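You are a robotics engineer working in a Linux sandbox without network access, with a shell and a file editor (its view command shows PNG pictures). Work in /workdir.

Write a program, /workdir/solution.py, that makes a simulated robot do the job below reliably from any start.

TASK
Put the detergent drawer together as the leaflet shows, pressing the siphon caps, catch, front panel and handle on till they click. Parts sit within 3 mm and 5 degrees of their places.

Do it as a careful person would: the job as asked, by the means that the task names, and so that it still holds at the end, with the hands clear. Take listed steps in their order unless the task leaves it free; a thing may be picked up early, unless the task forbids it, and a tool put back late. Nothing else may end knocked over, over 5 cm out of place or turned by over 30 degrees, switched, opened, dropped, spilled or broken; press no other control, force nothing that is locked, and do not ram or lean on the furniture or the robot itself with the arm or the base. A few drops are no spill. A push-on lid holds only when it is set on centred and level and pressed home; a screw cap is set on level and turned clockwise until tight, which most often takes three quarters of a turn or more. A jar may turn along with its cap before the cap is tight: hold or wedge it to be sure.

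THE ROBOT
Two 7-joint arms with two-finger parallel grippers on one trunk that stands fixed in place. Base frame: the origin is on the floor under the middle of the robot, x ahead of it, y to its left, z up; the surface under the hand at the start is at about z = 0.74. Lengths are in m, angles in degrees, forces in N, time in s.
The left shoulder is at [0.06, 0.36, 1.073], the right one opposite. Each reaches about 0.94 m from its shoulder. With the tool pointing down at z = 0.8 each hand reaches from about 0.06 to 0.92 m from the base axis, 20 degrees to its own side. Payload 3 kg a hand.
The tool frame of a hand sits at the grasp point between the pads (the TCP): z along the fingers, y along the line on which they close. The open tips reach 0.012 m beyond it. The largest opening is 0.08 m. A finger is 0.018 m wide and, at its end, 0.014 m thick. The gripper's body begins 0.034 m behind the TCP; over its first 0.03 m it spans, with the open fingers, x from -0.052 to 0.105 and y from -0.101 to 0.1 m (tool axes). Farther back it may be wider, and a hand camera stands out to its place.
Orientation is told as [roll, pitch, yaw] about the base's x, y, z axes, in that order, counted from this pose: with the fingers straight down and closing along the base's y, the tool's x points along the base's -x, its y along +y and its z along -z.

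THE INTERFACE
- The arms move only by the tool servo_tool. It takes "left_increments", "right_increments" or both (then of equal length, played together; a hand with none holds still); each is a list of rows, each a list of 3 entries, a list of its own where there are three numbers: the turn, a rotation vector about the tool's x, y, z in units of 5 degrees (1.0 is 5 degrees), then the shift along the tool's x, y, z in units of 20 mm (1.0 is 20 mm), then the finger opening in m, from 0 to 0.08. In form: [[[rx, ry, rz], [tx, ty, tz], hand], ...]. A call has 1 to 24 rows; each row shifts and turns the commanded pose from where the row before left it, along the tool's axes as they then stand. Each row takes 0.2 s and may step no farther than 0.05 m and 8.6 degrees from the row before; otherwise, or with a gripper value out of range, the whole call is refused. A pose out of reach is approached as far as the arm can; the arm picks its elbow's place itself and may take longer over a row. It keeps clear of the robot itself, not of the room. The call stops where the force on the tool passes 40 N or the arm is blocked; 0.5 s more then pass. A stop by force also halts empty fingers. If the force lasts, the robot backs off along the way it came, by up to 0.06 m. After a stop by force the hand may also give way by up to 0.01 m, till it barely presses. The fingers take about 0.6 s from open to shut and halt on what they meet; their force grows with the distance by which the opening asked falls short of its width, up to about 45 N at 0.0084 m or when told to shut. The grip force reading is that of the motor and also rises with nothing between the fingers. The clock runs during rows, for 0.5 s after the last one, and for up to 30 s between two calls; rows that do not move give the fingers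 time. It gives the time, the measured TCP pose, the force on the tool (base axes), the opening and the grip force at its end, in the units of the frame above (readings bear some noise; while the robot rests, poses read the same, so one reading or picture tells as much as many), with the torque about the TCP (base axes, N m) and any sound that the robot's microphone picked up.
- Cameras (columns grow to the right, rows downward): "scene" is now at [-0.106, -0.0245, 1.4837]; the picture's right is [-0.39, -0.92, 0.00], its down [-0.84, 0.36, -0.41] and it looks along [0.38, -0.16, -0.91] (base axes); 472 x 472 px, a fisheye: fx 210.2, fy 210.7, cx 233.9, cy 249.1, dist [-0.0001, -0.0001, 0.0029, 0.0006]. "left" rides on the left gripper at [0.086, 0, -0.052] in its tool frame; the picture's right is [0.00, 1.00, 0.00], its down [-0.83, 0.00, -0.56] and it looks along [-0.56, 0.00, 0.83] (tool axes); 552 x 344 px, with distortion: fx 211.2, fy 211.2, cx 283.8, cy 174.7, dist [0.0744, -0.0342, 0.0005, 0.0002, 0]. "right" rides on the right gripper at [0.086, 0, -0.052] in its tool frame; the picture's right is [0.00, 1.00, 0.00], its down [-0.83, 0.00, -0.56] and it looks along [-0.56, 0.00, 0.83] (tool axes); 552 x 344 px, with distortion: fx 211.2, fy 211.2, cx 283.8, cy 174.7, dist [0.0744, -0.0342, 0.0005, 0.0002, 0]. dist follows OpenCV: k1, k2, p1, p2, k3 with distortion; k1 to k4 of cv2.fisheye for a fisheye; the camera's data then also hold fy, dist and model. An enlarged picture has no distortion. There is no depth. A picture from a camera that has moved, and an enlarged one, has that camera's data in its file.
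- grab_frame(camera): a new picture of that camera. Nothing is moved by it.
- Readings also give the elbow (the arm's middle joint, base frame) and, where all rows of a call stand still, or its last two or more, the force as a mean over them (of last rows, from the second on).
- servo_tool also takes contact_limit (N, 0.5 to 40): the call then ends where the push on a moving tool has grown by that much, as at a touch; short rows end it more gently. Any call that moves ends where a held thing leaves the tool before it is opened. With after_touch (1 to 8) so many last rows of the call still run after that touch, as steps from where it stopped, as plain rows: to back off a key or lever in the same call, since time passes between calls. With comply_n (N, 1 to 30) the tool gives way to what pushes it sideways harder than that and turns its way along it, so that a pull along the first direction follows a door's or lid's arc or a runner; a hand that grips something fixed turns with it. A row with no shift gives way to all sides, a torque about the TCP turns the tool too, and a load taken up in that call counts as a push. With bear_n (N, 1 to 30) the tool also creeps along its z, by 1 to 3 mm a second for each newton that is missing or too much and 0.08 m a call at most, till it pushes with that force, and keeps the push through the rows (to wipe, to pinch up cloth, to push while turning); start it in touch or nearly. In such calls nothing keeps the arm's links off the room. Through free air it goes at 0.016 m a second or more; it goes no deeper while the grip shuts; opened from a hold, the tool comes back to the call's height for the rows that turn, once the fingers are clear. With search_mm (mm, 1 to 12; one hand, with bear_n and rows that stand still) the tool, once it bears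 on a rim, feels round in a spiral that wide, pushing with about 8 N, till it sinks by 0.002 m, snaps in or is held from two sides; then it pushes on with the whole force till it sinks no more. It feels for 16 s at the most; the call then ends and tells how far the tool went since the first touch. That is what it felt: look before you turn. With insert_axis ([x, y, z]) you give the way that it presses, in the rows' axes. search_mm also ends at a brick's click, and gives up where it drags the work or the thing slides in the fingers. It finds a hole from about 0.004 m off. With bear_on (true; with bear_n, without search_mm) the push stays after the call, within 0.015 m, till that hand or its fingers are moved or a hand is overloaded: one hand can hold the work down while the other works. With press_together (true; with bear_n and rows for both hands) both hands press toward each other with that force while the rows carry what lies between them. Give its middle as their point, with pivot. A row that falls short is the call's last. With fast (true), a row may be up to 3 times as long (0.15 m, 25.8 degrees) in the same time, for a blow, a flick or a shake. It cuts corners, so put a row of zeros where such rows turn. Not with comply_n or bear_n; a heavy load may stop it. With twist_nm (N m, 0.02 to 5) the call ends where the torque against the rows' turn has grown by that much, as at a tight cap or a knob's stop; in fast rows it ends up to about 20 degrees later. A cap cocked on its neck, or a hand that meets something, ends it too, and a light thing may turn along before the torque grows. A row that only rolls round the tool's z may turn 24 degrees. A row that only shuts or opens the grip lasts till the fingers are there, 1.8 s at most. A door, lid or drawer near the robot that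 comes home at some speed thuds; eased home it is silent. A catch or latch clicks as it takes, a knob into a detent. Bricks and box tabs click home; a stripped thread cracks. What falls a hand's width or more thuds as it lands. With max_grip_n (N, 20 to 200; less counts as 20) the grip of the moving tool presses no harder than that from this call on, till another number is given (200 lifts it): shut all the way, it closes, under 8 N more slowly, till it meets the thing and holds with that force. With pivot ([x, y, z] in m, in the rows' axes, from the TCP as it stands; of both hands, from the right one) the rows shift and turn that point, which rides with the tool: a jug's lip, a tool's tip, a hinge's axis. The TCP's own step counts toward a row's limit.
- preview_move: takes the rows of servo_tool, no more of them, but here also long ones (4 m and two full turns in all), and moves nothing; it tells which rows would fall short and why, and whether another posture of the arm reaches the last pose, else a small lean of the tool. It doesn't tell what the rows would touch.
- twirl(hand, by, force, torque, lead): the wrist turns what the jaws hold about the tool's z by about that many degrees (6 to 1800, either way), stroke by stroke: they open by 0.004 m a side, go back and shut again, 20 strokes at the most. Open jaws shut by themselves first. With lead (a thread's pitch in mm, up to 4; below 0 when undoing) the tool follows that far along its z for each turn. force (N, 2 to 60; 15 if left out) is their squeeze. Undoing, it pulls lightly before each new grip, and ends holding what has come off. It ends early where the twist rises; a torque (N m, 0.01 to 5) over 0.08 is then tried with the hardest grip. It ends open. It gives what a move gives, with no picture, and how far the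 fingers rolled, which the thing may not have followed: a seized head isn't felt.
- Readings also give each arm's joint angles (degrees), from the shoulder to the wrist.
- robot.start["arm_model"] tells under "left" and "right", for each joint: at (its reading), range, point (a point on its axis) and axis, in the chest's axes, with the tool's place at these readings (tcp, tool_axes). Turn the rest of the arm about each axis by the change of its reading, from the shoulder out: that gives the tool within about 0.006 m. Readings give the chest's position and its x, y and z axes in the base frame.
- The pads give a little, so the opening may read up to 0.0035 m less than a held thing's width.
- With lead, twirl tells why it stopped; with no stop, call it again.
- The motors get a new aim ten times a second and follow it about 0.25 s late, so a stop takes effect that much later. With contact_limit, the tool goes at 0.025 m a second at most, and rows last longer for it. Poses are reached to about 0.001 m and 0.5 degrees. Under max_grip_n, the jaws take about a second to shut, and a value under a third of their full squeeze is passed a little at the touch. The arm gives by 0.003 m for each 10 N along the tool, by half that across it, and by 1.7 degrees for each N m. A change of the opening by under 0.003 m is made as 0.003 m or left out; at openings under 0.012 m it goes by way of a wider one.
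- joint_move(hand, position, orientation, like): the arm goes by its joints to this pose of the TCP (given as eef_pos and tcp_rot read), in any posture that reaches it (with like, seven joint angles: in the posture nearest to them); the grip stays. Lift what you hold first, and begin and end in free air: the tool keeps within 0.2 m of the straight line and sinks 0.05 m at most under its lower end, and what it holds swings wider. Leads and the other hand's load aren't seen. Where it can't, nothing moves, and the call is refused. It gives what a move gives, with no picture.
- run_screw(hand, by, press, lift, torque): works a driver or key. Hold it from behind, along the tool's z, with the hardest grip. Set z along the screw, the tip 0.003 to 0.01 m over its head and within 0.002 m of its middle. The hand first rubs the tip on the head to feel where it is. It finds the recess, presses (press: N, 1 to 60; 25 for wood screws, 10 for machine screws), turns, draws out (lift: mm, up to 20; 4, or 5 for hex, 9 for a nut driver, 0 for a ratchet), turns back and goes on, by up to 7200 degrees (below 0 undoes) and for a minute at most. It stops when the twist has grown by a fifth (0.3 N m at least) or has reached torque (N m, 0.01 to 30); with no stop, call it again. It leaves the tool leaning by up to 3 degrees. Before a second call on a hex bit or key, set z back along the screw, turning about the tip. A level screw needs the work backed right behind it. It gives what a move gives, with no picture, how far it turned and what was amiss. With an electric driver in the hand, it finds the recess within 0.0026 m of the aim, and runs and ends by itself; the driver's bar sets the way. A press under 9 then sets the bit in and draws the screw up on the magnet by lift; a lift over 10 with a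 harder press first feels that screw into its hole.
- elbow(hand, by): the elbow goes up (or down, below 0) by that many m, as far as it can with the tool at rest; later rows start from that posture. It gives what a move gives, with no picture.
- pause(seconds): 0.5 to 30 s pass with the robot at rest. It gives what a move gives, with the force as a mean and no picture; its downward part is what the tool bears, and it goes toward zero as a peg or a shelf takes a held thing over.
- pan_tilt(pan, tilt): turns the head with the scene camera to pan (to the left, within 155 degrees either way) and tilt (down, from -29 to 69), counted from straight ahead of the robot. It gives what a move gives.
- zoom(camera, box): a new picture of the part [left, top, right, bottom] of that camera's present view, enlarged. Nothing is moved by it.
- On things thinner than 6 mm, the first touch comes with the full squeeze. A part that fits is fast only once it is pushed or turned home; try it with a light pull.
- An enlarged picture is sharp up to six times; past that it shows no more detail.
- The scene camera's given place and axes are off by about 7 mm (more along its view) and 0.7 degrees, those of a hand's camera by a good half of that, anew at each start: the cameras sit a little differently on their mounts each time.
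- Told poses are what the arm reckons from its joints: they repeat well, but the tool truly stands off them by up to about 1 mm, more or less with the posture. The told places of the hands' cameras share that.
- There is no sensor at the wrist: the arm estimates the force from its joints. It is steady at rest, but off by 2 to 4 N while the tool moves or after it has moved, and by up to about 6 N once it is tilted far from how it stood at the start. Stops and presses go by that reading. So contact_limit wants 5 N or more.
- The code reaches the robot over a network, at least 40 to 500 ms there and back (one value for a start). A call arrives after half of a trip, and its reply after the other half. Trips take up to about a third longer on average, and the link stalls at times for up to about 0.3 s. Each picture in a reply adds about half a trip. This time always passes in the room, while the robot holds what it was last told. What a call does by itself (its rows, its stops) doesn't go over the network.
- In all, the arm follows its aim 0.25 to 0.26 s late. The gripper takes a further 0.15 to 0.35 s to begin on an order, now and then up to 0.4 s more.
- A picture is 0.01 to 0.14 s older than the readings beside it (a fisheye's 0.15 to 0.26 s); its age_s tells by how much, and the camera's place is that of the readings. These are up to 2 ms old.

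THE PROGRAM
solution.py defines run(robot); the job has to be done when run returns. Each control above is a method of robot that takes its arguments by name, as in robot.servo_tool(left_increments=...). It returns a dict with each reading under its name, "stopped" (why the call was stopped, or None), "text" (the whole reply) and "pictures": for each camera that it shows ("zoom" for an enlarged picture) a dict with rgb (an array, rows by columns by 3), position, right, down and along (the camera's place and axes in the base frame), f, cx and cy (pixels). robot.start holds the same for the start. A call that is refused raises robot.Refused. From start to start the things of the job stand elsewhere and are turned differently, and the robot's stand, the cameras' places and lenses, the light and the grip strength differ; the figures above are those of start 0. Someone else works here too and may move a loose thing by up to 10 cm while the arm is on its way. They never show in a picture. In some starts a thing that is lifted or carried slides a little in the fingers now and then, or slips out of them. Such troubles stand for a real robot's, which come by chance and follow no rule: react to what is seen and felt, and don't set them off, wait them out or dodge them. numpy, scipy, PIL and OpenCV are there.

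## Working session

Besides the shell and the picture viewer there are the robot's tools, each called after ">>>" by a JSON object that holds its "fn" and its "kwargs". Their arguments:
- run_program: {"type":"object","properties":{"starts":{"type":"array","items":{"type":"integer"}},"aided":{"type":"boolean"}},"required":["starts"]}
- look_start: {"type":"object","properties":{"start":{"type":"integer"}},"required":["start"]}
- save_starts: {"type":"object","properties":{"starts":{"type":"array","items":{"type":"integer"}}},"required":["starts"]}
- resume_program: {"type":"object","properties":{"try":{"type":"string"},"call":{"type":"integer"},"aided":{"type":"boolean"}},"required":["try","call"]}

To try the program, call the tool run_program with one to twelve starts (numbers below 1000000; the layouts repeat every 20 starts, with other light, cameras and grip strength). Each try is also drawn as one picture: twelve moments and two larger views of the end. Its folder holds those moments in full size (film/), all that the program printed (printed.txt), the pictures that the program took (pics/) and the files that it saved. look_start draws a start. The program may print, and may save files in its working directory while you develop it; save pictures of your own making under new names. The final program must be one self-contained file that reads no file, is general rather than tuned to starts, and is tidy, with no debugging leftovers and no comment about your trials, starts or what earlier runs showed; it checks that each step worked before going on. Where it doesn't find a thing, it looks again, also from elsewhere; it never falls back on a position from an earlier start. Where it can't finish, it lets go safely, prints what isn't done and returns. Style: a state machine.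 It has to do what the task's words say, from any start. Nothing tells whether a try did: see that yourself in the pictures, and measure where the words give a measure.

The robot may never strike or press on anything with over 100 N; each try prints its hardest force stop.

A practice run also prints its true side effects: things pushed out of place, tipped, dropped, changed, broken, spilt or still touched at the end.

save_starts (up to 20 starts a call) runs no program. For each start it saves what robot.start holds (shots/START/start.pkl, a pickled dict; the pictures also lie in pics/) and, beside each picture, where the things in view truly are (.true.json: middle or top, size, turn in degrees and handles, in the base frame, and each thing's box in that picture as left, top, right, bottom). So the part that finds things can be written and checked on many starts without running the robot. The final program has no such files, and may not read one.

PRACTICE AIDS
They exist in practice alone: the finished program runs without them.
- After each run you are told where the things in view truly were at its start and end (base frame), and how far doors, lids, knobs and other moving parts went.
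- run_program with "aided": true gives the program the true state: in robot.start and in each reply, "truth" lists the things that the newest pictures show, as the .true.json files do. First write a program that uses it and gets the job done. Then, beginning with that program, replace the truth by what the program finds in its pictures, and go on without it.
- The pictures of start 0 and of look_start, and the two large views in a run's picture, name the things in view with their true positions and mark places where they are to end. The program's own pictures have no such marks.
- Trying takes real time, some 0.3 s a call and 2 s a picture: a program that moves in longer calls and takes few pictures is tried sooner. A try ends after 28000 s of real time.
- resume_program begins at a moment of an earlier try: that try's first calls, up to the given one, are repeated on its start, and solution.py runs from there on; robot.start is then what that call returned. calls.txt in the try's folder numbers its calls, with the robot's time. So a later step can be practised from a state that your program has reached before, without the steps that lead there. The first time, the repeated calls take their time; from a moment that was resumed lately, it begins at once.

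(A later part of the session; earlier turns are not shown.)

```bash
cd /workdir && cat src/40_arms.py src/50_world.py
```

```text
# ---------------------------------------------------------------- the arms

DOWN = turn("y", 180)
CAMERA_IN_TOOL = np.array([0.086, 0.0, -0.052])
OPEN, SHUT = 0.08, 0.8 * MM
PAD, TIP = 3.5 * MM, 12.3 * MM      # how far the pads' middle and the fingertips lie beyond the TCP
HAND_BALLS = np.array([(0, 0, -210, 75), (0, 0, -130, 60), (0, 60, -70, 55), (0, -60, -70, 55),
                       (90, 0, -65, 40), (0, 0, 0, 60)]) * MM


def tool_pose(position, yaw, pitch=0.0):
    return shift(*position) @ turn("z", yaw) @ DOWN @ turn("y", pitch)


@functools.cache
def hand_shape(opening_mm, whole):
    """The fingers in the tool frame; with the gripper, camera and wrist if the whole hand is wanted."""
    g = opening_mm / 2
    tip = box((-9.5, 9.5), (g, g + 14), (-5, 12.3))
    shank = prism([(g + 6, -5), (g + 14, -5), (g + 25, -23), (g + 25, -34), (g + 10, -34), (g + 10, -20)], "x", (-10.5, 10.5))
    palm = prism(mirrored([(20, -34), (32, -70), (32, -105)]), "y", (-103, 103))
    camera = prism([(76, -60), (94, -46), (114, -72), (96, -87)], "y", (-21, 21))
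    bracket = prism([(88, -66), (88, -80), (30, -102), (30, -86)], "y", (-10, 10))
    plug = box((-53, -28), (-22, 22), (-88, -41))
    wrist = round_piece([(48, -105), (48, -260)], sides=8)
    return Shape(both(tip, "y") + both(shank, "y") + [palm, camera, bracket, plug, wrist] * whole, step=8.0)


def hand_body(pose, opening, whole=True):
    return Body(hand_shape(round(opening / MM), whole), pose)


def clearance(body, others, limit=0.03):
    """About how far the body stays from the others, told up to the limit."""
    least, centre = limit, body.centre()
    for other in others:
        if np.linalg.norm(other.centre() - centre) - other.shape.radius - body.shape.radius < least:
            for a, b in ((body.shape, other.shape), (other.shape, body.shape)):
                relative = inv(other.pose) @ body.pose if a is body.shape else inv(body.pose) @ other.pose
                points = apply(relative, a.outline)
                points = points[((points > b.low - least) & (points < b.high + least)).all(1)]
                if len(points):
                    least = min(least, b.distance(points).min())
            if least < 0:
                break
    return least


class Slipped(Exception):
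    """A hand has lost what it held."""


class Arm:
    """One arm: its readings, its kinematics and its basic moves."""

    def __init__(self, rig, name):
        self.rig, self.name, self.lens = rig, name, Lens()
        self.side = 1 if name == "left" else -1
        model, chest = rig.readings["arm_model"][name], np.array(rig.readings["chest position"])
        self.axes, self.joint_points = unit(np.array(model["axis"])), np.array(model["point"]) + chest
        self.rest, self.limits = np.radians(model["at"]), np.array(model["range"])
        self.rest_tool = shift(*(model["tcp"] + chest))
        self.rest_tool[:3, :3] = np.array(model["tool_axes"]).T
        self.shoulder = self.joint_points[0]
        self.parking = tool_pose((0.42, 0.5 * self.side, 1.05), 0)
        self.read()
        self.aim, self.opening, self.load, self.sight = self.pose, OPEN, None, None

    def read(self):
        def reading(what):
            return np.array(self.rig.readings[f"{self.name}_{what}"], float)
        self.pose = shift(*reading("eef_pos"))
        self.pose[:3, :3] = Rotation.from_euler("xyz", reading("tcp_rot"), degrees=True).as_matrix() @ DOWN[:3, :3]
        self.width, self.joints = float(reading("grip_width")), reading("joint angles")

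    def hand(self, whole=True):
        return hand_body(self.pose, self.width, whole)

    def bearing(self, point):
        return np.degrees(np.arctan2(point[..., 1] - self.shoulder[1], point[..., 0] - self.shoulder[0]))

    def distance_to(self, point):
        return np.linalg.norm((np.asarray(point) - self.shoulder)[..., :2], axis=-1)

    def lean_and_yaw(self, poses):
        """Splits orientations into a lean (rotation vector) and a yaw counted the way the wrist can turn."""
        along = poses[..., :3, 2]
        axis = np.stack([along[..., 1], -along[..., 0], 0 * along[..., 0]], -1)
        lean = unit(axis) * np.arccos(np.clip(-along[..., 2:], -1, 1))
        ahead = Rotation.from_rotvec(-lean).apply(-poses[..., :3, 0])
        lowest = self.bearing(poses[..., :3, 3]) - 45 * self.side - 180
        return lean, (np.degrees(np.arctan2(ahead[..., 1], ahead[..., 0])) - lowest) % 360 + lowest

    def _chain(self, joints):
        rotation, position = np.tile(np.eye(3), (len(joints), 1, 1)), np.zeros((len(joints), 3))
        axes, points = [], []
        for axis, point, angle in zip(self.axes, self.joint_points, (joints - self.rest).T):
            axes.append(rotation @ axis)
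            points.append(rotation @ point + position)
            cross = np.cross(np.eye(3), axis)
            angle = angle[:, None, None]
            rotation = rotation @ (np.eye(3) + np.sin(angle) * cross + (1 - np.cos(angle)) * (cross @ cross))
            position = points[-1] - rotation @ point
        tip = rotation @ self.rest_tool[:3, 3] + position
        return tip, rotation @ self.rest_tool[:3, :3], np.stack(axes, 1), np.stack(points, 1)

    def solve(self, poses):
        """Joint angles with the elbow up for each pose, and a strain that grows toward the arm's limits."""
        poses = np.asarray(poses).reshape(-1, 4, 4)
        bearing = self.bearing(poses[:, :3, 3])
        joints = np.tile([0.0, 15, 0, 120, 0, 45, 0], (len(poses), 1))
        joints[:, 0], joints[:, 6] = -self.side * bearing, self.side * (self.lean_and_yaw(poses)[1] - bearing)
        joints, ease = np.radians(joints), np.array([1, 1, 0.1, 1, 1, 1, 1])
        low, high = np.radians(np.maximum(self.limits[:, 0], [-180, -180, -180, 30, -180, -180, -360])), np.radians(self.limits[:, 1])
        for _ in range(22):
            tip, rotation, axes, points = self._chain(joints)
            miss = np.c_[poses[:, :3, 3] - tip, 0.1 * np.cross(rotation, poses[:, :3, :3], axis=1).sum(2)]
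            slope = np.concatenate([np.cross(axes, tip[:, None] - points), 0.2 * axes], 2) * ease[:, None]
            square = slope.transpose(0, 2, 1) @ slope + 2e-4 * np.eye(6)
            step = (slope @ np.linalg.solve(square, miss[..., None]))[..., 0] * ease
            joints = np.clip(joints + step / np.maximum(1, np.abs(step).max(1, keepdims=True) / 0.4), low, high)
        joints = np.degrees(joints)
        easy = np.array([[-120, 120], [-35, 75], [-90, 90], [58, 148], [-85, 85], [18, 150], [-185, 95]])
        beyond = np.maximum(np.maximum(easy[:, 0] - joints, joints - easy[:, 1]), 0)
        cramped = np.maximum(np.array([0.32, TABLE + 0.2]) - points[:, 5, ::2], 0)
        strain = ((beyond / 12) ** 2).sum(1) + ((cramped / (0.05, 0.02)) ** 2).sum(1)
        return joints, np.where(np.linalg.norm(miss, axis=1) < 1.5 * MM, strain, np.inf)

    def balls(self, joints):
        """Centres and radii of balls that enclose the forearm, the hand and its load at these joint angles."""
        tip, rotation, _, points = self._chain(np.radians(np.atleast_2d(joints)))
        forearm = np.stack([points[:, 3] * (1 - s) + points[:, 5] * s for s in (0, 0.33, 0.66, 1)], 1)
        hand = HAND_BALLS
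        if self.load:
            shape = self.load.shape
            hand = np.vstack([hand, np.c_[apply(self.load.local, box(*zip(shape.low, shape.high))), np.full(8, 0.015)]])
        centres = np.concatenate([forearm, tip[:, None] + hand[:, :3] @ rotation.transpose(0, 2, 1)], 1)
        return centres, np.r_[np.full(4, 0.075), hand[:, 3]]

    def apart(self, joints):
        """How far this arm stays from the other one at each of these postures."""
        other = self.rig.other(self)
        (mine, radii), (theirs, other_radii) = self.balls(joints), other.balls(other.joints)
        return (np.linalg.norm(mine[:, :, None] - theirs[0], axis=-1) - radii[:, None] - other_radii).min((1, 2))

    def between(self, start, goal, step=0.045, angle=8.0):
        """Poses from start to goal along a straight line, the goal included."""
        (lean_a, yaw_a), (lean_b, yaw_b) = self.lean_and_yaw(start), self.lean_and_yaw(goal)
        distance, direct = gap(start, goal)
        if direct < 10:
            yaw_b = yaw_a + (yaw_b - yaw_a + 180) % 360 - 180
        swing = np.hypot(yaw_b - yaw_a, np.degrees(np.linalg.norm(lean_b - lean_a))) * 1.05
        count = max(1, int(np.ceil(max(distance / step, swing / angle))))
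        return [twist(np.r_[start[:3, 3] + (goal - start)[:3, 3] * s, lean_a + (lean_b - lean_a) * s])
                @ turn("z", yaw_a + (yaw_b - yaw_a) * s) @ DOWN for s in np.arange(1, count + 1) / count]

    def play(self, poses, **options):
        """Sends the poses as rows. Returns why they were stopped, or None."""
        for first in range(0, len(poses), 24):
            path = [self.aim] + poses[first:first + 24]
            steps = [untwist(inv(a) @ b) for a, b in itertools.pairwise(path)]
            rows = [[(np.degrees(s[3:]) / 5).tolist(), (s[:3] / 0.02).tolist(), self.opening] for s in steps]
            stopped = self.rig.call("servo_tool", **{f"{self.name}_increments": rows}, **options)["stopped"]
            self.aim = path[-1]
            if stopped:
                passed = [a @ twist(step * s) for a, step in zip(path, steps) for s in np.linspace(0, 1, 12)]
                self.aim = min(passed, key=lambda pose: np.dot(gap(pose, self.pose), (1, MM)))
            distance, angle = gap(self.aim, self.pose)
            strayed = (distance > 0.012 or angle > 5) and (stopped or not options)
            if strayed or "now the measured one" in (stopped or ""):
                self.aim, stopped = self.pose, stopped or "fell short"
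            self.rig.check_loads()
            if stopped:
                return stopped
        return None

    def glide(self, goal, step=0.045, **options):
        return self.play(self.between(self.aim, goal, step), **options)

    def home_in(self, goal):
        """A short move through free air that also makes up for a drift between the aim and the tool."""
        for _ in range(3):
            if stopped := self.glide(goal, 0.02):
                return stopped
            distance, angle = gap(goal, self.pose)
            near = distance < 0.9 * MM and angle < 0.45
            self.aim = self.aim @ twist(untwist(inv(self.aim) @ self.pose) * (0.25 if near else 0.8))
            if near:
                break
        return None

    def lower(self, goal, limit, step=2.5 * MM):
        """A slow move that ends at a touch. Returns how far above the goal the tool then stands."""
        self.glide(goal, step, contact_limit=limit)
        if gap(self.aim, self.pose)[0] > 5 * MM:
            self.glide(self.pose)
        return self.pose[2, 3] - goal[2, 3]

    def grip(self, opening):
        self.opening = float(np.clip(opening, 0, OPEN))
        self.play([self.aim] * 2)

    def drift(self):
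        """How far the joints are from the easy posture for the present pose."""
        return np.abs(self.solve(self.aim)[0][0] - self.joints).max()

    def unfold(self, goal):
        """Goes by the joints to the easy posture at a pose high above the table."""
        angles = Rotation.from_matrix(goal[:3, :3] @ DOWN[:3, :3]).as_euler("xyz", degrees=True)
        with contextlib.suppress(self.rig.robot.Refused):
            self.rig.call("joint_move", hand=self.name, position=goal[:3, 3].tolist(),
                          orientation=angles.tolist(), like=self.solve(goal)[0][0].tolist())
            self.aim = self.pose

    def look(self, points=None):
        """A new view: the whole picture, or enlarged so that it just holds the points."""
        self.rig.check_loads()
        hands = [arm.hand(whole=arm is not self) for arm in self.rig.arms]
        if points is not None and self.sight:
            whole, pose = self.sight
            pixels = np.clip(whole.project(apply(pose @ inv(self.pose), points))[0], 0, whole.size)
            size = whole.size * np.clip(((np.ptp(pixels, axis=0) + 6) / whole.size).max(), 1 / 6, 1)
            corner = np.clip((pixels.min(0) + pixels.max(0) - size) / 2, 0, whole.size - size)
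            if size[0] < 0.92 * whole.size[0]:
                frame = np.round(np.r_[corner, corner + size]).astype(int).tolist()
                return View(self.rig.call("zoom", camera=self.name, box=frame)["pictures"]["zoom"], self.lens, hands)
        view = View(self.rig.call("grab_frame", camera=self.name)["pictures"][self.name], self.lens, hands)
        self.sight = view, self.pose
        return view


class Rig:
    """The robot: its latest readings, its two arms and the clicks that it has heard."""

    def __init__(self, robot):
        self.robot, self.readings, self.clicks = robot, dict(robot.start), 0
        self.arms = [Arm(self, name) for name in HANDS]

    def call(self, control, **arguments):
        reply = getattr(self.robot, control)(**arguments)
        self.readings.update(reply)
        for arm in self.arms:
            arm.read()
        self.clicks += bool(re.search(r"heard:.*(snap|click)", reply["text"]))
        return reply

    def check_loads(self):
        if any(arm.load and arm.width < SHUT for arm in self.arms):
            raise Slipped

    def other(self, arm):
        return self.arms[1 - self.arms.index(arm)]


# ---------------------------------------------------------------- what is where

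@dataclass(eq=False)
class Step:
    """One step of the leaflet, with its part once that has been found."""
    picture: int                # steps that the leaflet shows in one picture may be taken in any order
    name: str
    seat: np.ndarray
    places: list                # things near which to search while the part is missing
    part: Body = None
    askew: bool = False         # whether the part lies on other things rather than on the table
    doubtful: bool = False      # whether the part might also lie another way round
    views: list = ()            # close views of the part since it was last touched
    pushes: int = 0             # how often the part has been pushed since it was last lifted
    done: bool = False

    @property
    def kind(self):
        return KINDS[self.name]

    def put(self, part, askew=False):
        self.part, self.askew, self.doubtful, self.views = part, askew, False, []


def on_mat(across, yaw):
    """The doubt about a thing that is known to rest on the table."""
    return spread(across, 0.01, 0.01, yaw)


class World:
    """The things on the table, as last seen."""

    def __init__(self):
        self.shell, self.holder = Body(SHAPES["shell"], np.eye(4)), Body(SHAPES["holder"], np.eye(4))
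        self.leaflet, self.table = [], None
        self.surveyed = False       # whether the table has been looked over since a part last went missing
        self.steps = [Step(*entry, [self.shell, self.holder]) for entry in LEAFLET]
        for step in self.steps:
            step.put(Body(step.kind.shape, step.kind.stand, self.holder) if step.kind.is_plate else None)

    def parts(self, carrier):
        return [step.part for step in self.steps if step.part and step.part.carrier is carrier]

    def drawer(self):
        return [self.shell] + self.parts(self.shell)

    def known(self, but=()):
        """The modelled things that are not in a hand."""
        bodies = self.drawer() + [self.holder] + self.parts(self.holder) + self.parts(None) + self.leaflet
        return [body for body in bodies if body not in but]

    def obstacles(self, but=()):
        return self.known(but) + self.table.clutter if self.table else self.leaflet

    def stray(self):
        """A step whose part has fallen into the shell, or None."""
        return next((step for step in self.steps if step.askew and step.part.carrier is self.shell), None)

    def forget_views(self):
        for step in self.steps:
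            step.views = []

    def find_fixtures(self, views):
        """Finds the leaflet, the shell and the holder, and which way they face. Returns whether it could."""
        if leaflet := find_leaflet(views):
            self.leaflet = [leaflet]
        known = list(self.leaflet)
        for name, body in (("shell", self.shell), ("holder", self.holder)):
            found = find_box(name, views, known)
            if found is None:
                return False
            group = [body] + self.parts(body)

            def merit(pose):
                body.pose = pose
                return sum(fit(Body(b.shape, b.pose), [view], spread(5, 2, 0.3, 2), known + [g for g in group if g is not b], 20)
                           for view in views for b in group)
            body.pose = max((found.pose, found.pose @ turn("z", 180)), key=merit)
            known += group
            fit(body, views, on_mat(4, 2), known)
        return True

    def settle(self, views, lenses=()):
        """Fits the fixtures, and the lenses if given, to views of the shell. Returns how well each view suits."""
        for view in views:
            pin(view, self.shell, spread(5, 3, 0.4, 1), self.known())
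        doubts = {body: on_mat(3, 1) for body in (self.shell, self.holder)}
        doubts |= {plate: spread(1, 0.5, 0.5, 0.5) for plate in self.parts(self.holder)}
        adjust(doubts, views, self.known(), lenses, (2 * MM, 1 * MM, 0.5 * MM, 0, 0))
        return [edge_score(self.shell, [view], self.known())[0] for view in views]

    def take_stock(self, views):
        """Finds the parts that rest on the table. Returns whether all parts are accounted for."""
        loose = [step for step in self.steps if step.part is None or not (step.part.carrier or step.askew)]
        loose.sort(key=lambda step: (step.kind.shape.colour == WHITE, step.part is None))
        for step in loose:
            if step.part:
                self.lose(step)
        self.table = Table(views, self.known())
        for step in loose:
            step.put(next(iter(spot(step.kind, views, self.known(), self.table)), None))
        self.table, self.surveyed = Table(views, self.known()), True
        return all(step.part for step in self.steps)

    def sight(self, fixture, views, held=()):
        """Measures the shell or the holder anew. Returns whether it is still about where it was."""
        fixture.pose = level = on_table(*fixture.pose[:2, 3], heading(fixture.pose))
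        seen = fit(fixture, views, spread(3, 0.3, 0.05, 1.5), self.known() + list(held)) > 0.25
        if not seen:
            fixture.pose = level
        return seen

    def confirm(self, views, place):
        """Whether the shell and the holder still stand where they did, as far as they are near the place."""
        near = [body for body in (self.shell, self.holder) if np.linalg.norm((body.centre() - place)[:2]) < 0.22]
        return all([self.sight(body, views) for body in near]) or self.surveyed

    def examine(self, step, view):
        """Measures a step's part in a close view before it is taken. Returns whether it was seen."""
        kind, part, others = step.kind, step.part, self.known(but=[step.part])
        if part.carrier or step.askew:
            return fit(part, [view, *step.views], spread(1.5, 0.5, 0.7, 0.7), others) > 0.23
        choices = kind.distinct(spot(kind, [view], others, self.table, part.centre()), 4) + [Body(part.shape, part.pose)]
        choices = [body for body in choices if fit(body, [view], spread(3, 0.2, 0.1, 8), others) > 0.3]
        if not choices:
            return False
        step.views = [view] + step.views[:3]
        merits = {body: support(body, step.views, others) for body in choices}
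        best, *rivals = kind.distinct(sorted(choices, key=merits.get, reverse=True), 2)
        step.doubtful = any(merits[rival] > 0.75 * merits[best] for rival in rivals)
        part.pose = kind.nearest(best.pose, part.pose)
        return True

    def lose(self, step):
        """Forgets a part that isn't where it should be."""
        step.places = [Body(step.part.shape, step.part.pose), self.shell, self.holder]
        step.put(None)
        self.surveyed = False

    def depth_in_guides(self, step, pose):
        """The step's seat as the part at this pose would take it, and how far above that it is; None if it is off its guides."""
        local = inv(self.shell.pose) @ pose
        seat = step.kind.nearest(step.seat, local)
        *aside, above = (local - seat)[:3, 3]
        upright = gap(local, seat)[1] < (20 if step.name == "cap" else 4)
        return (seat, above) if upright and np.linalg.norm(aside) < 2.5 * MM and above > -3 * MM else None

    def find(self, step, views, place):
        """Finds a missing part near the place, however it lies. Returns whether it could."""
        kind, others, merits = step.kind, self.known(), {}
        level = kind.distinct(spot(kind, views, others, self.table, place), 4)

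        def weigh(bodies):
            for body in bodies:
                doubt = spread(3, 0.2, 0.1, 8) if body in level else spread(3, 3, 4, 4)
                if np.linalg.norm((body.centre() - place)[:2]) < 0.2 and fit(body, views, doubt, others, 20) > 0.23:
                    sunk = max(TABLE - body.corners()[:, 2].min(), -clearance(body, others))
                    if sunk < 2.5 * MM or self.depth_in_guides(step, body.pose):
                        merits[body] = support(body, views, others) * (1.1 if body in level else 1)
        weigh(level + kind.distinct(Search(kind.shape, views, others, place).guesses(), 16))
        weigh(Body(kind.shape, raised(self.shell.pose @ step.seat, by * MM)) for by in (0, 6, 12))
        if kind.is_plate:
            weigh(Body(kind.shape, self.holder.pose @ kind.stand @ shift(by * MM)) for by in range(-36, 37, 12))
        for body in sorted(merits, key=merits.get)[-1:]:
            about = body.pose @ shift(*kind.shape.middle)
            weigh(Body(kind.shape, about @ twist(np.r_[0, 0, 0, face]) @ shift(*-kind.shape.middle)) for face in FACES.as_rotvec())
        best = max(merits, key=merits.get, default=None)
        if best is None or merits[best] < 0.02 * len(views):
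            return False
        if step.name == "cap" and best not in level:
            spins = (best.pose @ turn("z", spin) for spin in range(0, 180, 2))
            best.pose = min(spins, key=lambda pose: abs(pose[:3, 0] @ self.shell.pose[:3, 0]))
        step.put(best, best not in level)
        step.views = views
        self.table.clutter = [heap for heap in self.table.clutter if clearance(best, [heap]) > 0]
        seat, above = self.depth_in_guides(step, best.pose) or (None, np.inf)
        if above < (kind.loose if step.pushes < 2 else 3) * MM:
            step.put(Body(kind.shape, seat, self.shell))
        elif step.askew and (np.abs(apply(inv(self.shell.pose), best.centre())) < self.shell.shape.high)[:2].all():
            best.ride(self.shell)
        return True
```

```bash
cd /workdir && cat src/60_planner.py
```

```text
# ---------------------------------------------------------------- planning

HOVER = 0.06        # the height over a grasp from which the hand looks and comes down
CRUISE = 0.11       # the height over the table that hands and loads keep while they travel
PLAIN = 16          # a plain hold leans by no more than this from the part's own upright
CLOSING = {"x": turn("z", 90), "y": np.eye(4), "z": turn("x", 90), "yz": turn("x", -47)}

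# What the planner allows itself: the arm's strain, the hand's clearance, and how much wider than a part the fingers open.
Limits = collections.namedtuple("Limits", "strain margin slack")
EASY, TIGHT = Limits(4, 2.5 * MM, 12 * MM), Limits(16, 0.0, 7 * MM)
# The stops that a part may make on its way to its seat: in the other hand, or on the table.
HANDED, UPRIGHT, LYING = "handed", "upright", "lying"
WAYS = [(), (UPRIGHT,), (LYING, UPRIGHT), (HANDED,), (HANDED, UPRIGHT), (UPRIGHT, UPRIGHT)]
PLATE_WAYS = [(), (HANDED,), (LYING, HANDED)]


@dataclass(eq=False)
class Move:
    """One arm takes a body and lets go of it somewhere else."""
    arm: Arm
    body: Body
    hold: np.ndarray            # the tool in the body's frame
    ease: np.ndarray            # how the tool stands off that till the fingers turn the body
    width: float                # of the body between the pads
    opening: float              # of the fingers while they come and go
    cost: float
    goal: np.ndarray = None     # the body's pose on release; None if it goes to its seat
    rest: np.ndarray = None     # the pose in which it then comes to rest; for a seat, in the shell's frame
    early: float = 0.0          # how far above the seat the fingers let go
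    then: "Move" = None         # the other hand's move, if that takes the body over at the goal

    def tool(self, back=0.0):
        """The tool's pose for taking the body, or so far back from it."""
        tool = self.body.pose @ self.hold
        return tool @ shift(z=-back) if isinstance(self.body.carrier, Arm) else backed(tool, back) @ self.ease

    def righted(self, share):
        """The body's pose and the tool's when the fingers have raised the body so far toward them, about its lowest corner."""
        corners, aligned = self.body.corners(), self.body.pose @ self.hold
        foot, pads = shift(*corners[corners[:, 2].argmin()]), apply(aligned, (0, 0, PAD))
        swing = foot @ twist(np.r_[0, 0, 0, aligned[:3, :3] @ untwist(self.ease)[3:] * share]) @ inv(foot)
        return swing @ self.body.pose, shift(*(apply(swing, pads) - pads)) @ aligned @ self.ease


def backed(tool, by):
    """The tool drawn back as steeply as its pads can slide along what is between them."""
    return shift(*unit((0, 0, 1) - tool[:3, 1] * tool[2, 1]) * by) @ tool


def strains(arm, poses):
    """The arm's strain at each pose; equal poses are solved once."""
    _, first, index = np.unique(np.reshape(poses, (-1, 16)).round(4) + 0.0, axis=0, return_index=True, return_inverse=True)
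    return arm.solve(np.array(poses)[first])[1][index.ravel()]


def strains_with_hover(arm, tools):
    return strains(arm, list(tools) + [backed(tool, HOVER) for tool in tools]).reshape(2, -1).max(0)


def has_room(tool, opening, others, margin=EASY.margin, sink=MM):
    """Whether the hand fits there. Only the fingertips may touch the table."""
    hand = hand_body(tool, opening)
    heights = hand.corners()[:, 2] - TABLE
    return heights.min() > -sink and heights[16:].min() > margin and clearance(hand, others, 3 * MM) > margin


@functools.cache
def pad_poses(kind, count):
    """Every way for the pads to meet the part at its first so many grips, each with its width and the grip's number."""
    ways = {}
    for number, (point, axis, width) in enumerate(kind.grips[:count]):
        for spin, lean, flip in itertools.product(kind.turns, np.arange(-180, 180, 7.5), (0, 180)):
            pads = turn("z", spin) @ shift(*np.array(point) * MM) @ CLOSING[axis] @ DOWN @ turn("y", lean) @ turn("z", flip)
            ways.setdefault((pads.round(5) + 0.0).tobytes(), (pads, width * MM, number))
    return list(ways.values())


def is_plain(pads):
    return pads[2, 2] < -np.cos(np.radians(PLAIN))


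def can_take(body, tool, opening, others, margin):
    """Whether the hand has room round the body. The fingertips may touch what it lies on."""
    grazing = abs(hand_body(tool, opening, False).corners()[:, 2].min() - body.corners()[:, 2].min()) < 0.6 * MM
    return has_room(raised(tool, grazing * (margin + 1.5 * MM)), opening, others, margin)


def easings(kind, slope, width):
    """By how much the fingers may come in more upright than the faces that they are to hold."""
    if not kind.is_plate:
        return [0] + [np.clip(slope, -18, 18)] * int(12 < abs(slope) < 62)
    return [0] + [slope - np.sign(slope) * left for left in (35, 20, 5) if width < 0.01 and 8 < abs(slope) - left < 60]


def lifts(kind, pads, tool, width, floor):
    """How far above the grip's middle the hand may stop, with its fingertips over the floor. They touch that for a thin part."""
    below = floor - hand_body(tool, width + EASY.slack, False).corners()[:, 2].min()
    if pads[2, 3] > floor + 7.2 * MM:
        return [by for by in max(0.0, below + 2 * MM) + np.array([0, 3 * MM]) if by < 8 * MM]
    return [max(0.0, below - 0.5 * MM)] if below < 13.5 * MM and (lean_of(tool) < 9 or not kind.is_plate) else []


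def holds(kind, pose, plain):
    """The ways to take a part that stands or lies at the pose: (hold, ease, width, room needed between the fingers, cost)."""
    floor = apply(pose, kind.shape.corners)[:, 2].min()
    steepest = 0.12 if floor < TABLE + MM and not kind.is_plate else 0.96
    for local, width, number in pad_poses(kind, 1 if plain else None):
        pads = pose @ local
        if abs(pads[2, 1]) > steepest or pads[2, 2] > -0.28 or (plain and not is_plain(local)):
            continue
        slope = np.degrees(np.arcsin(pads[2, 1]))
        level = pads[:3, :3].T @ unit(np.cross((0, 0, 1), pads[:3, 1]))
        for eased in easings(kind, slope, width):
            ease = shift(z=PAD) @ twist(np.r_[0, 0, 0, level * np.radians(eased)]) @ shift(z=-PAD)
            tool = pads @ shift(z=-PAD) @ ease
            if lean_of(tool) < 54 and tool[2, 2] < 0 and abs(slope - eased) < 45:
                span = width + kind.is_plate * 2 * (TIP - PAD) * abs(np.tan(np.radians(eased)))
                for by in {by for base in (TABLE, max(TABLE, floor)) for by in lifts(kind, pads, tool, span, base)}:
                    cost = (lean_of(tool) / 25) ** 2 + 80 * by + (eased / 15) ** 2 + (number > 1 and kind is not SHELL)
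                    yield inv(pose) @ raised(tool, by) @ inv(ease), ease, width, span, cost


class Planner:
    """Chooses arms, holds, resting places, paths and points of view."""

    def __init__(self, rig, world):
        self.rig, self.world, self.limits = rig, world, EASY
        self.misses = []            # tool poses at which the fingers have shut in vain

    def picks(self, kind, body, others, plain=False, most_strain=None):
        """The moves by which an arm can take the body, the easiest first."""
        ways = [Move(None, body, hold, ease, width, min(OPEN, span + self.limits.slack), cost)
                for hold, ease, width, span, cost in holds(kind, body.pose, plain)]
        tools = [body.pose @ way.hold @ way.ease for way in ways]

        @functools.cache
        def room(i):
            shut = ways[i].righted(1)[1] if kind.is_plate else tools[i]
            return (can_take(body, tools[i], ways[i].opening, others + [body], self.limits.margin)
                    and can_take(body, shut, ways[i].width, others, 0.0))
        moves = []
        for arm in self.rig.arms:
            if tools and arm.distance_to(body.centre()) < 1.0:
                across = (min(0.0, arm.side * body.centre()[1]) / 0.2) ** 2
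                moves += [replace(way, arm=arm, cost=way.cost + across + strain + self.mistrust(tools[i]))
                          for i, (way, strain) in enumerate(zip(ways, strains_with_hover(arm, tools)))
                          if strain < (most_strain or self.limits.strain) and room(i)]
        return sorted(moves, key=lambda move: move.cost)

    def mistrust(self, tool):
        return 3 * sum(np.dot(gap(tool, miss), (1 / 0.012, 1 / 25)) < 1 for miss in self.misses)

    def seat_holds(self, step):
        """The plain holds with which an arm could let go of the step's part at its seat."""
        kind, world = step.kind, self.world
        seated = Body(kind.shape, raised(world.shell.pose @ step.seat, kind.loose / 2 * MM))
        if clearance(seated, world.obstacles(but=world.drawer() + [step.part]), 8 * MM) < 7 * MM:
            return []
        return self.picks(kind, seated, world.obstacles(but=[step.part]), True, 1.5)

    def pushing(self, step):
        """A move whose arm and hold suit a push on the step's seated part, or None."""
        above = Body(step.part.shape, raised(step.part.pose, step.kind.loose * MM))
        return next(iter(self.picks(step.kind, above, self.world.obstacles(but=[step.part]), True, 6)), None)

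    def reseating(self, step, move):
        """The move, amended for the way the part really sits in the hand; None if it can't be seated so."""
        others, hold = self.world.obstacles(), inv(step.part.local)
        for early in np.linspace(move.early, step.kind.loose * MM, 4):
            tool = raised(self.world.shell.pose @ move.rest @ hold, early)
            if has_room(tool, move.opening, others, MM) and strains_with_hover(move.arm, [tool])[0] < 6:
                return replace(move, early=early)
        return None

    def seating(self, step, picks):
        """The best way to go on from one of these picks to the seat, or None."""
        kind, shell, others = step.kind, self.world.shell, self.world.obstacles(but=[step.part])
        seats = [step.seat @ turn("z", spin) for spin in kind.turns]
        for early in np.array([0, 0.5, 1]) * kind.loose * MM:
            options = []
            for arm in self.rig.arms:
                ways = list(itertools.product([pick for pick in picks if pick.arm is arm][:240 // len(seats)], seats))
                tools = np.array([raised(shell.pose @ seat @ pick.hold, early) for pick, seat in ways])
                if ways:
                    across = (min(0.0, arm.side * (shell.pose @ step.seat)[1, 3]) / 0.2) ** 2
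                    options += [(pick.cost + across + strain + (lean_of(tool) / 11) ** 2 + abs(yaw) / 400, tool, pick, seat)
                                for (pick, seat), tool, strain, yaw
                                in zip(ways, tools, strains_with_hover(arm, tools), arm.lean_and_yaw(tools)[1])
                                if strain < (1.5 if lean_of(tool) < PLAIN else 3) and tool[2, 2] < -0.5]
            for cost, tool, pick, seat in sorted(options, key=lambda option: option[0])[:60]:
                if has_room(tool, pick.opening, others):
                    return replace(pick, cost=cost, rest=seat, early=early)
        return None

    def free_spots(self, shape, others):
        """Places on the table with room for the shape, and how much room each has to spare."""
        spots = np.array([(x, y, TABLE + 4 * MM) for x in np.arange(0.34, 0.8, 0.03) for y in np.arange(-0.57, 0.6, 0.03)])
        spare = np.min([body.distance(spots) for body in others] + [self.world.table.inland(spots) - 0.02], 0) - shape.radius
        return spots[spare > 0.015], spare[spare > 0.015]

    def landings(self, kind, picks, attitudes):
        """The best few ways to set a part down from these picks: (cost, pick, its attitude in the hand and at rest).
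        It may be let go a little askew, so that the hand leans less; a plate falls flat from any slant."""
        ways = []
        for pick, attitude, level in itertools.product(picks, attitudes, range(3)):
            tool, slant = attitude @ pick.hold, level * (30 if kind.is_plate and lean_of(attitude) > 45 else 5)
            if tool[2, 2] < -np.cos(np.radians(55 + slant)):
                held = twist(np.r_[0, 0, 0, unit(np.cross(tool[:3, 2], (0, 0, -1))) * np.radians(slant)]) @ attitude
                ways.append((pick.cost + level ** 2 + (lean_of(held @ pick.hold) / 25) ** 2, pick, held, attitude))
        roomy = (way for way in sorted(ways, key=lambda way: way[0])
                 if has_room(resting(kind.shape, way[2], 0, 0, 0) @ way[1].hold, way[1].opening, []))
        return list(itertools.islice(roomy, 5))

    def set_downs(self, step, body, picks, attitudes):
        """Ways to go on from these picks and set the part down in one of the attitudes, handy for its seat, the best first."""
        shape, seat, others = body.shape, (self.world.shell.pose @ step.seat)[:3, 3], self.world.obstacles(but=[step.part])
        finisher = min(self.rig.arms, key=lambda arm: arm.distance_to(seat))
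        spots, spare = self.free_spots(shape, others)
        options = []
        for arm in self.rig.arms:
            awkward = sum(((a.distance_to(spots) - 0.56) / 0.14) ** 2 for a in (arm, finisher)) - 20 * np.minimum(spare, 0.08)
            awkward += 1.5 * (np.linalg.norm(spots - body.centre(), axis=1) + np.linalg.norm(spots - seat, axis=1))
            tries = [(cost + awkward[i], pick, resting(shape, held, *spots[i, :2], yaw), resting(shape, attitude, *spots[i, :2], yaw))
                     for cost, pick, held, attitude in self.landings(step.kind, [p for p in picks if p.arm is arm], attitudes)
                     for i in np.argsort(awkward)[:30:3] for yaw in range(0, 360, 30)]
            if tries:
                strain = strains(arm, [goal @ pick.hold for _, pick, goal, _ in tries])
                options += [replace(pick, cost=cost + s, goal=goal, rest=rest)
                            for (cost, pick, goal, rest), s in zip(tries, strain) if s < 2.5]
        offered = []
        for move in sorted(options, key=lambda move: move.cost):
            fresh = all(np.dot(gap(move.rest, rest), (1 / 0.08, 1 / 70)) > 1 for rest in offered)
            if fresh and has_room(move.goal @ move.hold, move.opening, others):
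                offered.append(move.rest)
                yield move

    def meeting(self, pick, take):
        """The body's pose in the air at which both arms hold it with the least strain, and that strain."""
        mine, theirs = pick.hold[:3, 2], take.hold[:3, 2]
        frame, leftward, up = shift(*(pick.hold + take.hold)[:3, 3] / 2), unit(theirs - mine) * pick.arm.side, -unit(mine + theirs)
        frame[:3, :3] = np.c_[np.cross(leftward, up), leftward, up]
        poses = np.array([shift(x, 0, TABLE + 0.24) @ turn("z", yaw) @ turn("y", roll) @ turn("x", tip) @ inv(frame) for x, yaw, roll, tip
                          in itertools.product((0.5, 0.58, 0.66), (0, -25, 25), (0, -15, -30, 15), (0, -12, 12))])
        strain = strains(pick.arm, poses @ pick.hold) + strains(take.arm, poses @ take.hold)
        strain += strains(take.arm, poses @ take.hold @ shift(z=-2 * HOVER))
        return poses[strain.argmin()], strain.min()

    def hand_overs(self, kind, picks, plain):
        """Ways to go on from these picks and hold the part out to the other hand, the best first."""
        takes = [(pads @ shift(z=-PAD), width, (lean_of(pads) / 18) ** 2 + (number > 0))
                 for pads, width, number in pad_poses(kind, 1 if plain else None) if is_plain(pads) or (not plain and pads[2, 2] < -0.6)]
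        pairs = [(pick.cost + cost + 6 * along ** 2, pick, hold, width) for pick in picks[:120] for hold, width, cost in takes
                 if -0.75 < (along := pick.hold[:3, 2] @ hold[:3, 2]) < 0.6]
        for cost, pick, hold, width in sorted(pairs, key=lambda pair: pair[0])[:20000]:
            giver, opening = [hand_body(pick.hold, pick.opening)], min(OPEN, width + EASY.slack)
            stages = (hand_body(hold, opening), hand_body(hold @ shift(z=-HOVER), OPEN))
            if all(clearance(hand, giver, 0.014) > 0.012 for hand in stages) and clearance(stages[0], [Body(kind.shape, np.eye(4))]) > 2 * MM:
                take = Move(self.rig.other(pick.arm), pick.body, hold, np.eye(4), width, opening, cost)
                goal, strain = self.meeting(pick, take)
                yield replace(pick, goal=goal, rest=goal, then=take) if strain < self.limits.strain else None

    def onward(self, step, body, picks, stops):
        """The first move of a way from one of these picks to the seat, with these stops; None if there is none."""
        kind = step.kind
        if not stops:
            return self.seating(step, picks)
        if stops[0] == HANDED:
            moves = filter(None, itertools.islice(self.hand_overs(kind, picks, not (stops[1:] or kind.is_plate)), 60))
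            moves = (replace(move, then=self.onward(step, body, [move.then], stops[1:])) for move in moves)
            return next((move for move in moves if move.then), None)
        moves = itertools.islice(self.set_downs(step, body, picks, kind.standing() if stops[0] == UPRIGHT else kind.lying()), 6)
        return next((move for move in moves if self.next_move(step, Body(body.shape, move.rest), [stops[1:]])), None)

    def next_move(self, step, body, ways):
        """The first move of the first of these ways that leads to the step's seat, or None."""
        others = self.world.obstacles(but=[step.part])
        picks = functools.cache(lambda plain: self.picks(step.kind, body, others, plain))
        for stops in ways:
            plain = not stops and (not step.kind.is_plate or bool(picks(True)) or body.carrier is self.world.holder)
            if picks(plain) and (move := self.onward(step, body, picks(plain), stops)):
                return move
        return None

    def advance(self, step):
        """The next move of the step's own part, or None if there is no way as things stand."""
        if any(other.picture < step.picture and not other.done for other in self.world.steps):
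            return next(self.removals(step), None)
        ways = PLATE_WAYS if step.kind.is_plate else WAYS
        if step.part.carrier is self.world.holder and self.limits is EASY:
            ways = ways[:1]
        return (self.next_move(step, step.part, ways) or self.drag(step)) if self.seat_holds(step) else None

    def open_spot(self, arm):
        """The pose in which the arm's load, turned as it is, would touch the table at a free place."""
        load = arm.load
        spots, spare = self.free_spots(load.shape, self.world.obstacles())
        best = np.argmin(np.abs(arm.distance_to(spots) - 0.55) + 0.3 * np.linalg.norm(spots - load.centre(), axis=1)
                         - 2 * np.minimum(spare, 0.09))
        return resting(load.shape, load.pose, *spots[best, :2], 0)

    def opens_way(self, step, poses):
        """Whether the step could go on if some bodies stood at other poses."""
        before = {body: body.local for body in poses}
        for body, pose in poses.items():
            body.pose = pose
        move = self.advance(step)
        for body, local in before.items():
            body.local = local
        return move is not None

    def removals(self, step):
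        """Moves that take the step's part from where it is: to any free place, best to one where it stands."""
        picks = self.picks(step.kind, step.part, self.world.obstacles(but=[step.part]))
        for attitudes in (step.kind.standing(), step.kind.lying()):
            yield from itertools.islice(self.set_downs(step, step.part, picks, attitudes), 4)

    def neighbours(self, step):
        """Groups of loose parts that might be in the step's way."""
        world, places = self.world, [step.part.centre(), (self.world.shell.pose @ step.seat)[:3, 3]]
        near = [other for other in world.steps if other is not step and other.part and other.part not in world.drawer()
                and np.linalg.norm(other.part.centre() - places, axis=1).min() < 0.25]
        plates = [other for other in near if other.part.carrier is world.holder]
        return [[other] for other in near] + [plates[:count] for count in range(2, len(plates) + 1)]

    def undoable(self):
        """Groups of seated parts that can be taken out again, the last one first."""
        seated = [step for step in reversed(self.world.steps) if step.done and not step.kind.bite]
        return [[step] for step in seated[1:-1]] + [seated[:count + 1] for count in range(len(seated))]

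    def clear_away(self, step, groups):
        """A move that takes a part of one of these groups out of the step's way, or None."""
        for group in groups:
            gone = {other.part: raised(other.part.pose, -1) for other in group}
            if self.opens_way(step, gone):
                for other in group[:1] if group[0].done else group:
                    if other.picture == step.picture and not other.done and (move := self.advance(other)):
                        return move
                    for move in self.removals(other):
                        if self.opens_way(step, gone | {other.part: move.rest}):
                            return move
        return None

    def touches(self, part):
        """The moves that set shut fingertips on top of the part, the easiest first."""
        points, normals, _ = part.shape.surface(80, np.random.default_rng(0))
        points = apply(part.pose, points[normals @ part.pose[2, :3] > 0.5])
        tools = [raised(tool_pose(point, yaw), TIP) for point in points for yaw in range(0, 360, 20)]
        moves = [Move(arm, part, inv(part.pose) @ tool, np.eye(4), 0.0, 0.0, strain + 30 * np.linalg.norm(tool[:2, 3] - part.centre()[:2]))
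                 for arm in self.rig.arms for tool, strain in zip(tools, strains_with_hover(arm, tools)) if strain < self.limits.strain]
        return sorted(moves, key=lambda move: move.cost)

    def drag(self, step):
        """A move that draws a loose part out from between other things under the fingertips, or None."""
        part, others = step.part, self.world.obstacles(but=[step.part])
        if part.corners()[:, 2].min() > TABLE + 2.5 * MM or (self.limits is EASY and not step.kind.is_plate):
            return None
        room, ways = clearance(part, others, 0.09), []
        for length, bearing in itertools.product((0.06, 0.12, 0.2), range(0, 360, 8)):
            path = [shift(*apply(turn("z", bearing), (way, 0, 0))) @ part.pose for way in np.arange(0.02, length + MM, 0.02)]
            end = Body(part.shape, path[-1])
            gain = clearance(end, others, 0.09) - room
            if gain > 0.015 and self.world.table.inland(end.corners()).min() > 0.03:
                if all(clearance(Body(part.shape, raised(pose, 4 * MM)), others, MM) > 0 for pose in path):
                    ways.append((0.2 * length - gain, path))
        touches = [move for move in (self.touches(part) if ways else []) if has_room(move.tool(), 0.0, others)]
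        for _, path in sorted(ways, key=lambda way: way[0])[:20]:
            for move in touches[:100]:
                tools = [pose @ move.hold for pose in path]
                if all(has_room(tool, 0.0, others) for tool in tools) and strains(move.arm, tools).max() < self.limits.strain:
                    return replace(move, goal=path[-1], rest=path[-1])
        return None

    def plan(self, step):
        """The next move for the step, or None. The arms go toward their limits only where nothing else will do."""
        for self.limits in (EASY, TIGHT):
            if move := self.advance(step) or self.clear_away(step, self.neighbours(step)) or self.slide(step):
                return move
        return self.clear_away(step, self.undoable()) if step.askew else None

    def reach_excess(self, shell_poses):
        """For each pose of the shell: how far the worst remaining seat lies beyond an arm's easy reach."""
        excess = []
        for step in self.world.steps:
            if not step.done:
                arms = self.rig.arms
                if step.part and step.part.carrier is self.world.holder:
                    arms = [min(arms, key=lambda arm: arm.distance_to(step.part.centre()))]
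                seats = (shell_poses @ step.seat)[:, :3, 3]
                excess.append(np.min([np.abs(arm.distance_to(seats) - 0.56) - 0.16 for arm in arms], 0))
        return np.maximum(np.max(excess, 0), 0)

    def slide(self, step):
        """A move that slides the shell to where the step can be done, or None."""
        world, shell, start = self.world, self.world.shell, self.world.shell.pose
        others = world.obstacles(but=world.drawer())
        picks = [pick for pick in self.picks(SHELL, shell, world.obstacles(but=[shell])) if lean_of(pick.hold) < 24]
        shifts = np.arange(-0.22, 0.23, 0.02)
        steps = np.array(list(itertools.product(shifts, shifts, range(-90, 91, 15))))
        goals = np.array([shift(x, y) @ start @ turn("z", yaw) for x, y, yaw in steps])
        costs = 6 * self.reach_excess(goals) + np.hypot(steps[:, 0], steps[:, 1]) + np.abs(steps[:, 2]) / 500
        tried = [np.zeros(3)]
        for i in np.argsort(costs)[:3000]:
            x, y, yaw = steps[i]
            path = (Body(shell.shape, shift(x * s, y * s) @ start @ turn("z", yaw * s)) for s in (1, 0.75, 0.5, 0.25))
            if np.linalg.norm((steps[i] - tried) / (0.035, 0.035, 20), axis=1).min() < 1 or len(tried) > 30:
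                continue
            if all(world.table.inland(b.corners()).min() > 0.02 and clearance(b, others, 0.012) > 0.01 for b in path):
                tried.append(steps[i])
                pick = next((p for p in picks if strains(p.arm, [goals[i] @ p.hold])[0] < 3
                             and has_room(goals[i] @ p.hold, p.opening, others)), None)
                if pick and self.opens_way(step, {shell: goals[i]}):
                    return replace(pick, goal=goals[i], rest=goals[i])
        return None

    def bulk(self, arm, tool):
        """The hand and its load at a pose."""
        return [hand_body(tool, arm.opening)] + ([Body(arm.load.shape, tool @ arm.load.local)] if arm.load else [])

    def headroom(self, arm, tool):
        """How far the hand and its load are above the height at which they can travel."""
        top = max([TABLE + CRUISE] + [part.corners()[:, 2].max() + 0.02 for part in self.world.parts(None)])
        return min(body.corners()[:, 2].min() for body in self.bulk(arm, tool)) - top

    def passes_leaflet(self, arm, tool, margin):
        return all(clearance(body, self.world.leaflet, 2 * margin) > margin for body in self.bulk(arm, tool))

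    def route(self, arm, goal):
        """Poses that lead up, over everything on the table and down to the goal."""
        start = arm.aim
        if np.linalg.norm((goal - start)[:2, 3]) < 0.02 and gap(start, goal)[1] < 10:
            return arm.between(start, goal)
        inward = shift(-0.09, 0, 0.02)
        for drawn_in in (False, True):
            ends = [raised(pose, max(0.0, -self.headroom(arm, pose))) for pose in (start, goal)]
            sag = max(0.0, -min(self.headroom(arm, pose) for pose in arm.between(*ends)))
            up, over = (raised(pose, sag) for pose in ends)
            stations = [start, up] + [inward @ up, inward @ over] * drawn_in + [over, goal]
            path = [pose for a, b in itertools.pairwise(stations) for pose in arm.between(a, b) + [b] * (b is up or b is over)]
            if strains(arm, path).max() < 8 and all(self.passes_leaflet(arm, pose, 0.01) for pose in path[:-1]):
                break
        return path

    def crowds(self, arm, path):
        """Whether the path comes near the other arm."""
        return arm.apart(arm.solve(path)[0]).min() < 0.04

    def vantage(self, arm, target, distances, elevations, fault, alone=False):
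        """The best tool pose for a look at the target, given what is faulty about each eye point; None if none."""
        tools = [arm.aim]
        for bearing, distance, elevation in itertools.product(range(0, 360, 20), distances, elevations):
            eye = target + apply(turn("z", bearing) @ turn("y", -elevation), (distance, 0, 0))
            tool = tool_pose((0, 0, 0), bearing + 180, np.clip(elevation - 54, -12, 25))
            tools.append(shift(*(eye - apply(tool, CAMERA_IN_TOOL))) @ tool)
        joints, strain = arm.solve(tools)
        usable = (strain < 1.5) & (alone | (arm.apart(joints) > 0.05))
        sight = unit(apply(inv(arm.aim), target) - CAMERA_IN_TOOL)
        usable[0] &= abs(sight[1]) < 0.15 and -0.9 < sight[0] < 0
        costs = {}
        for i in np.flatnonzero(usable):
            if self.headroom(arm, tools[i]) > 0 and self.passes_leaflet(arm, tools[i], 0.03):
                distance, angle = gap(tools[i], arm.aim)
                costs[i] = fault(apply(tools[i], CAMERA_IN_TOOL)) + strain[i] + 0.5 * distance + angle / 600 + 0.15 * (i > 0)
        for i in sorted(costs, key=costs.get)[:6]:
            if i == 0 or alone or not self.crowds(arm, self.route(arm, tools[i])):
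                return tools[i]
        return None
```

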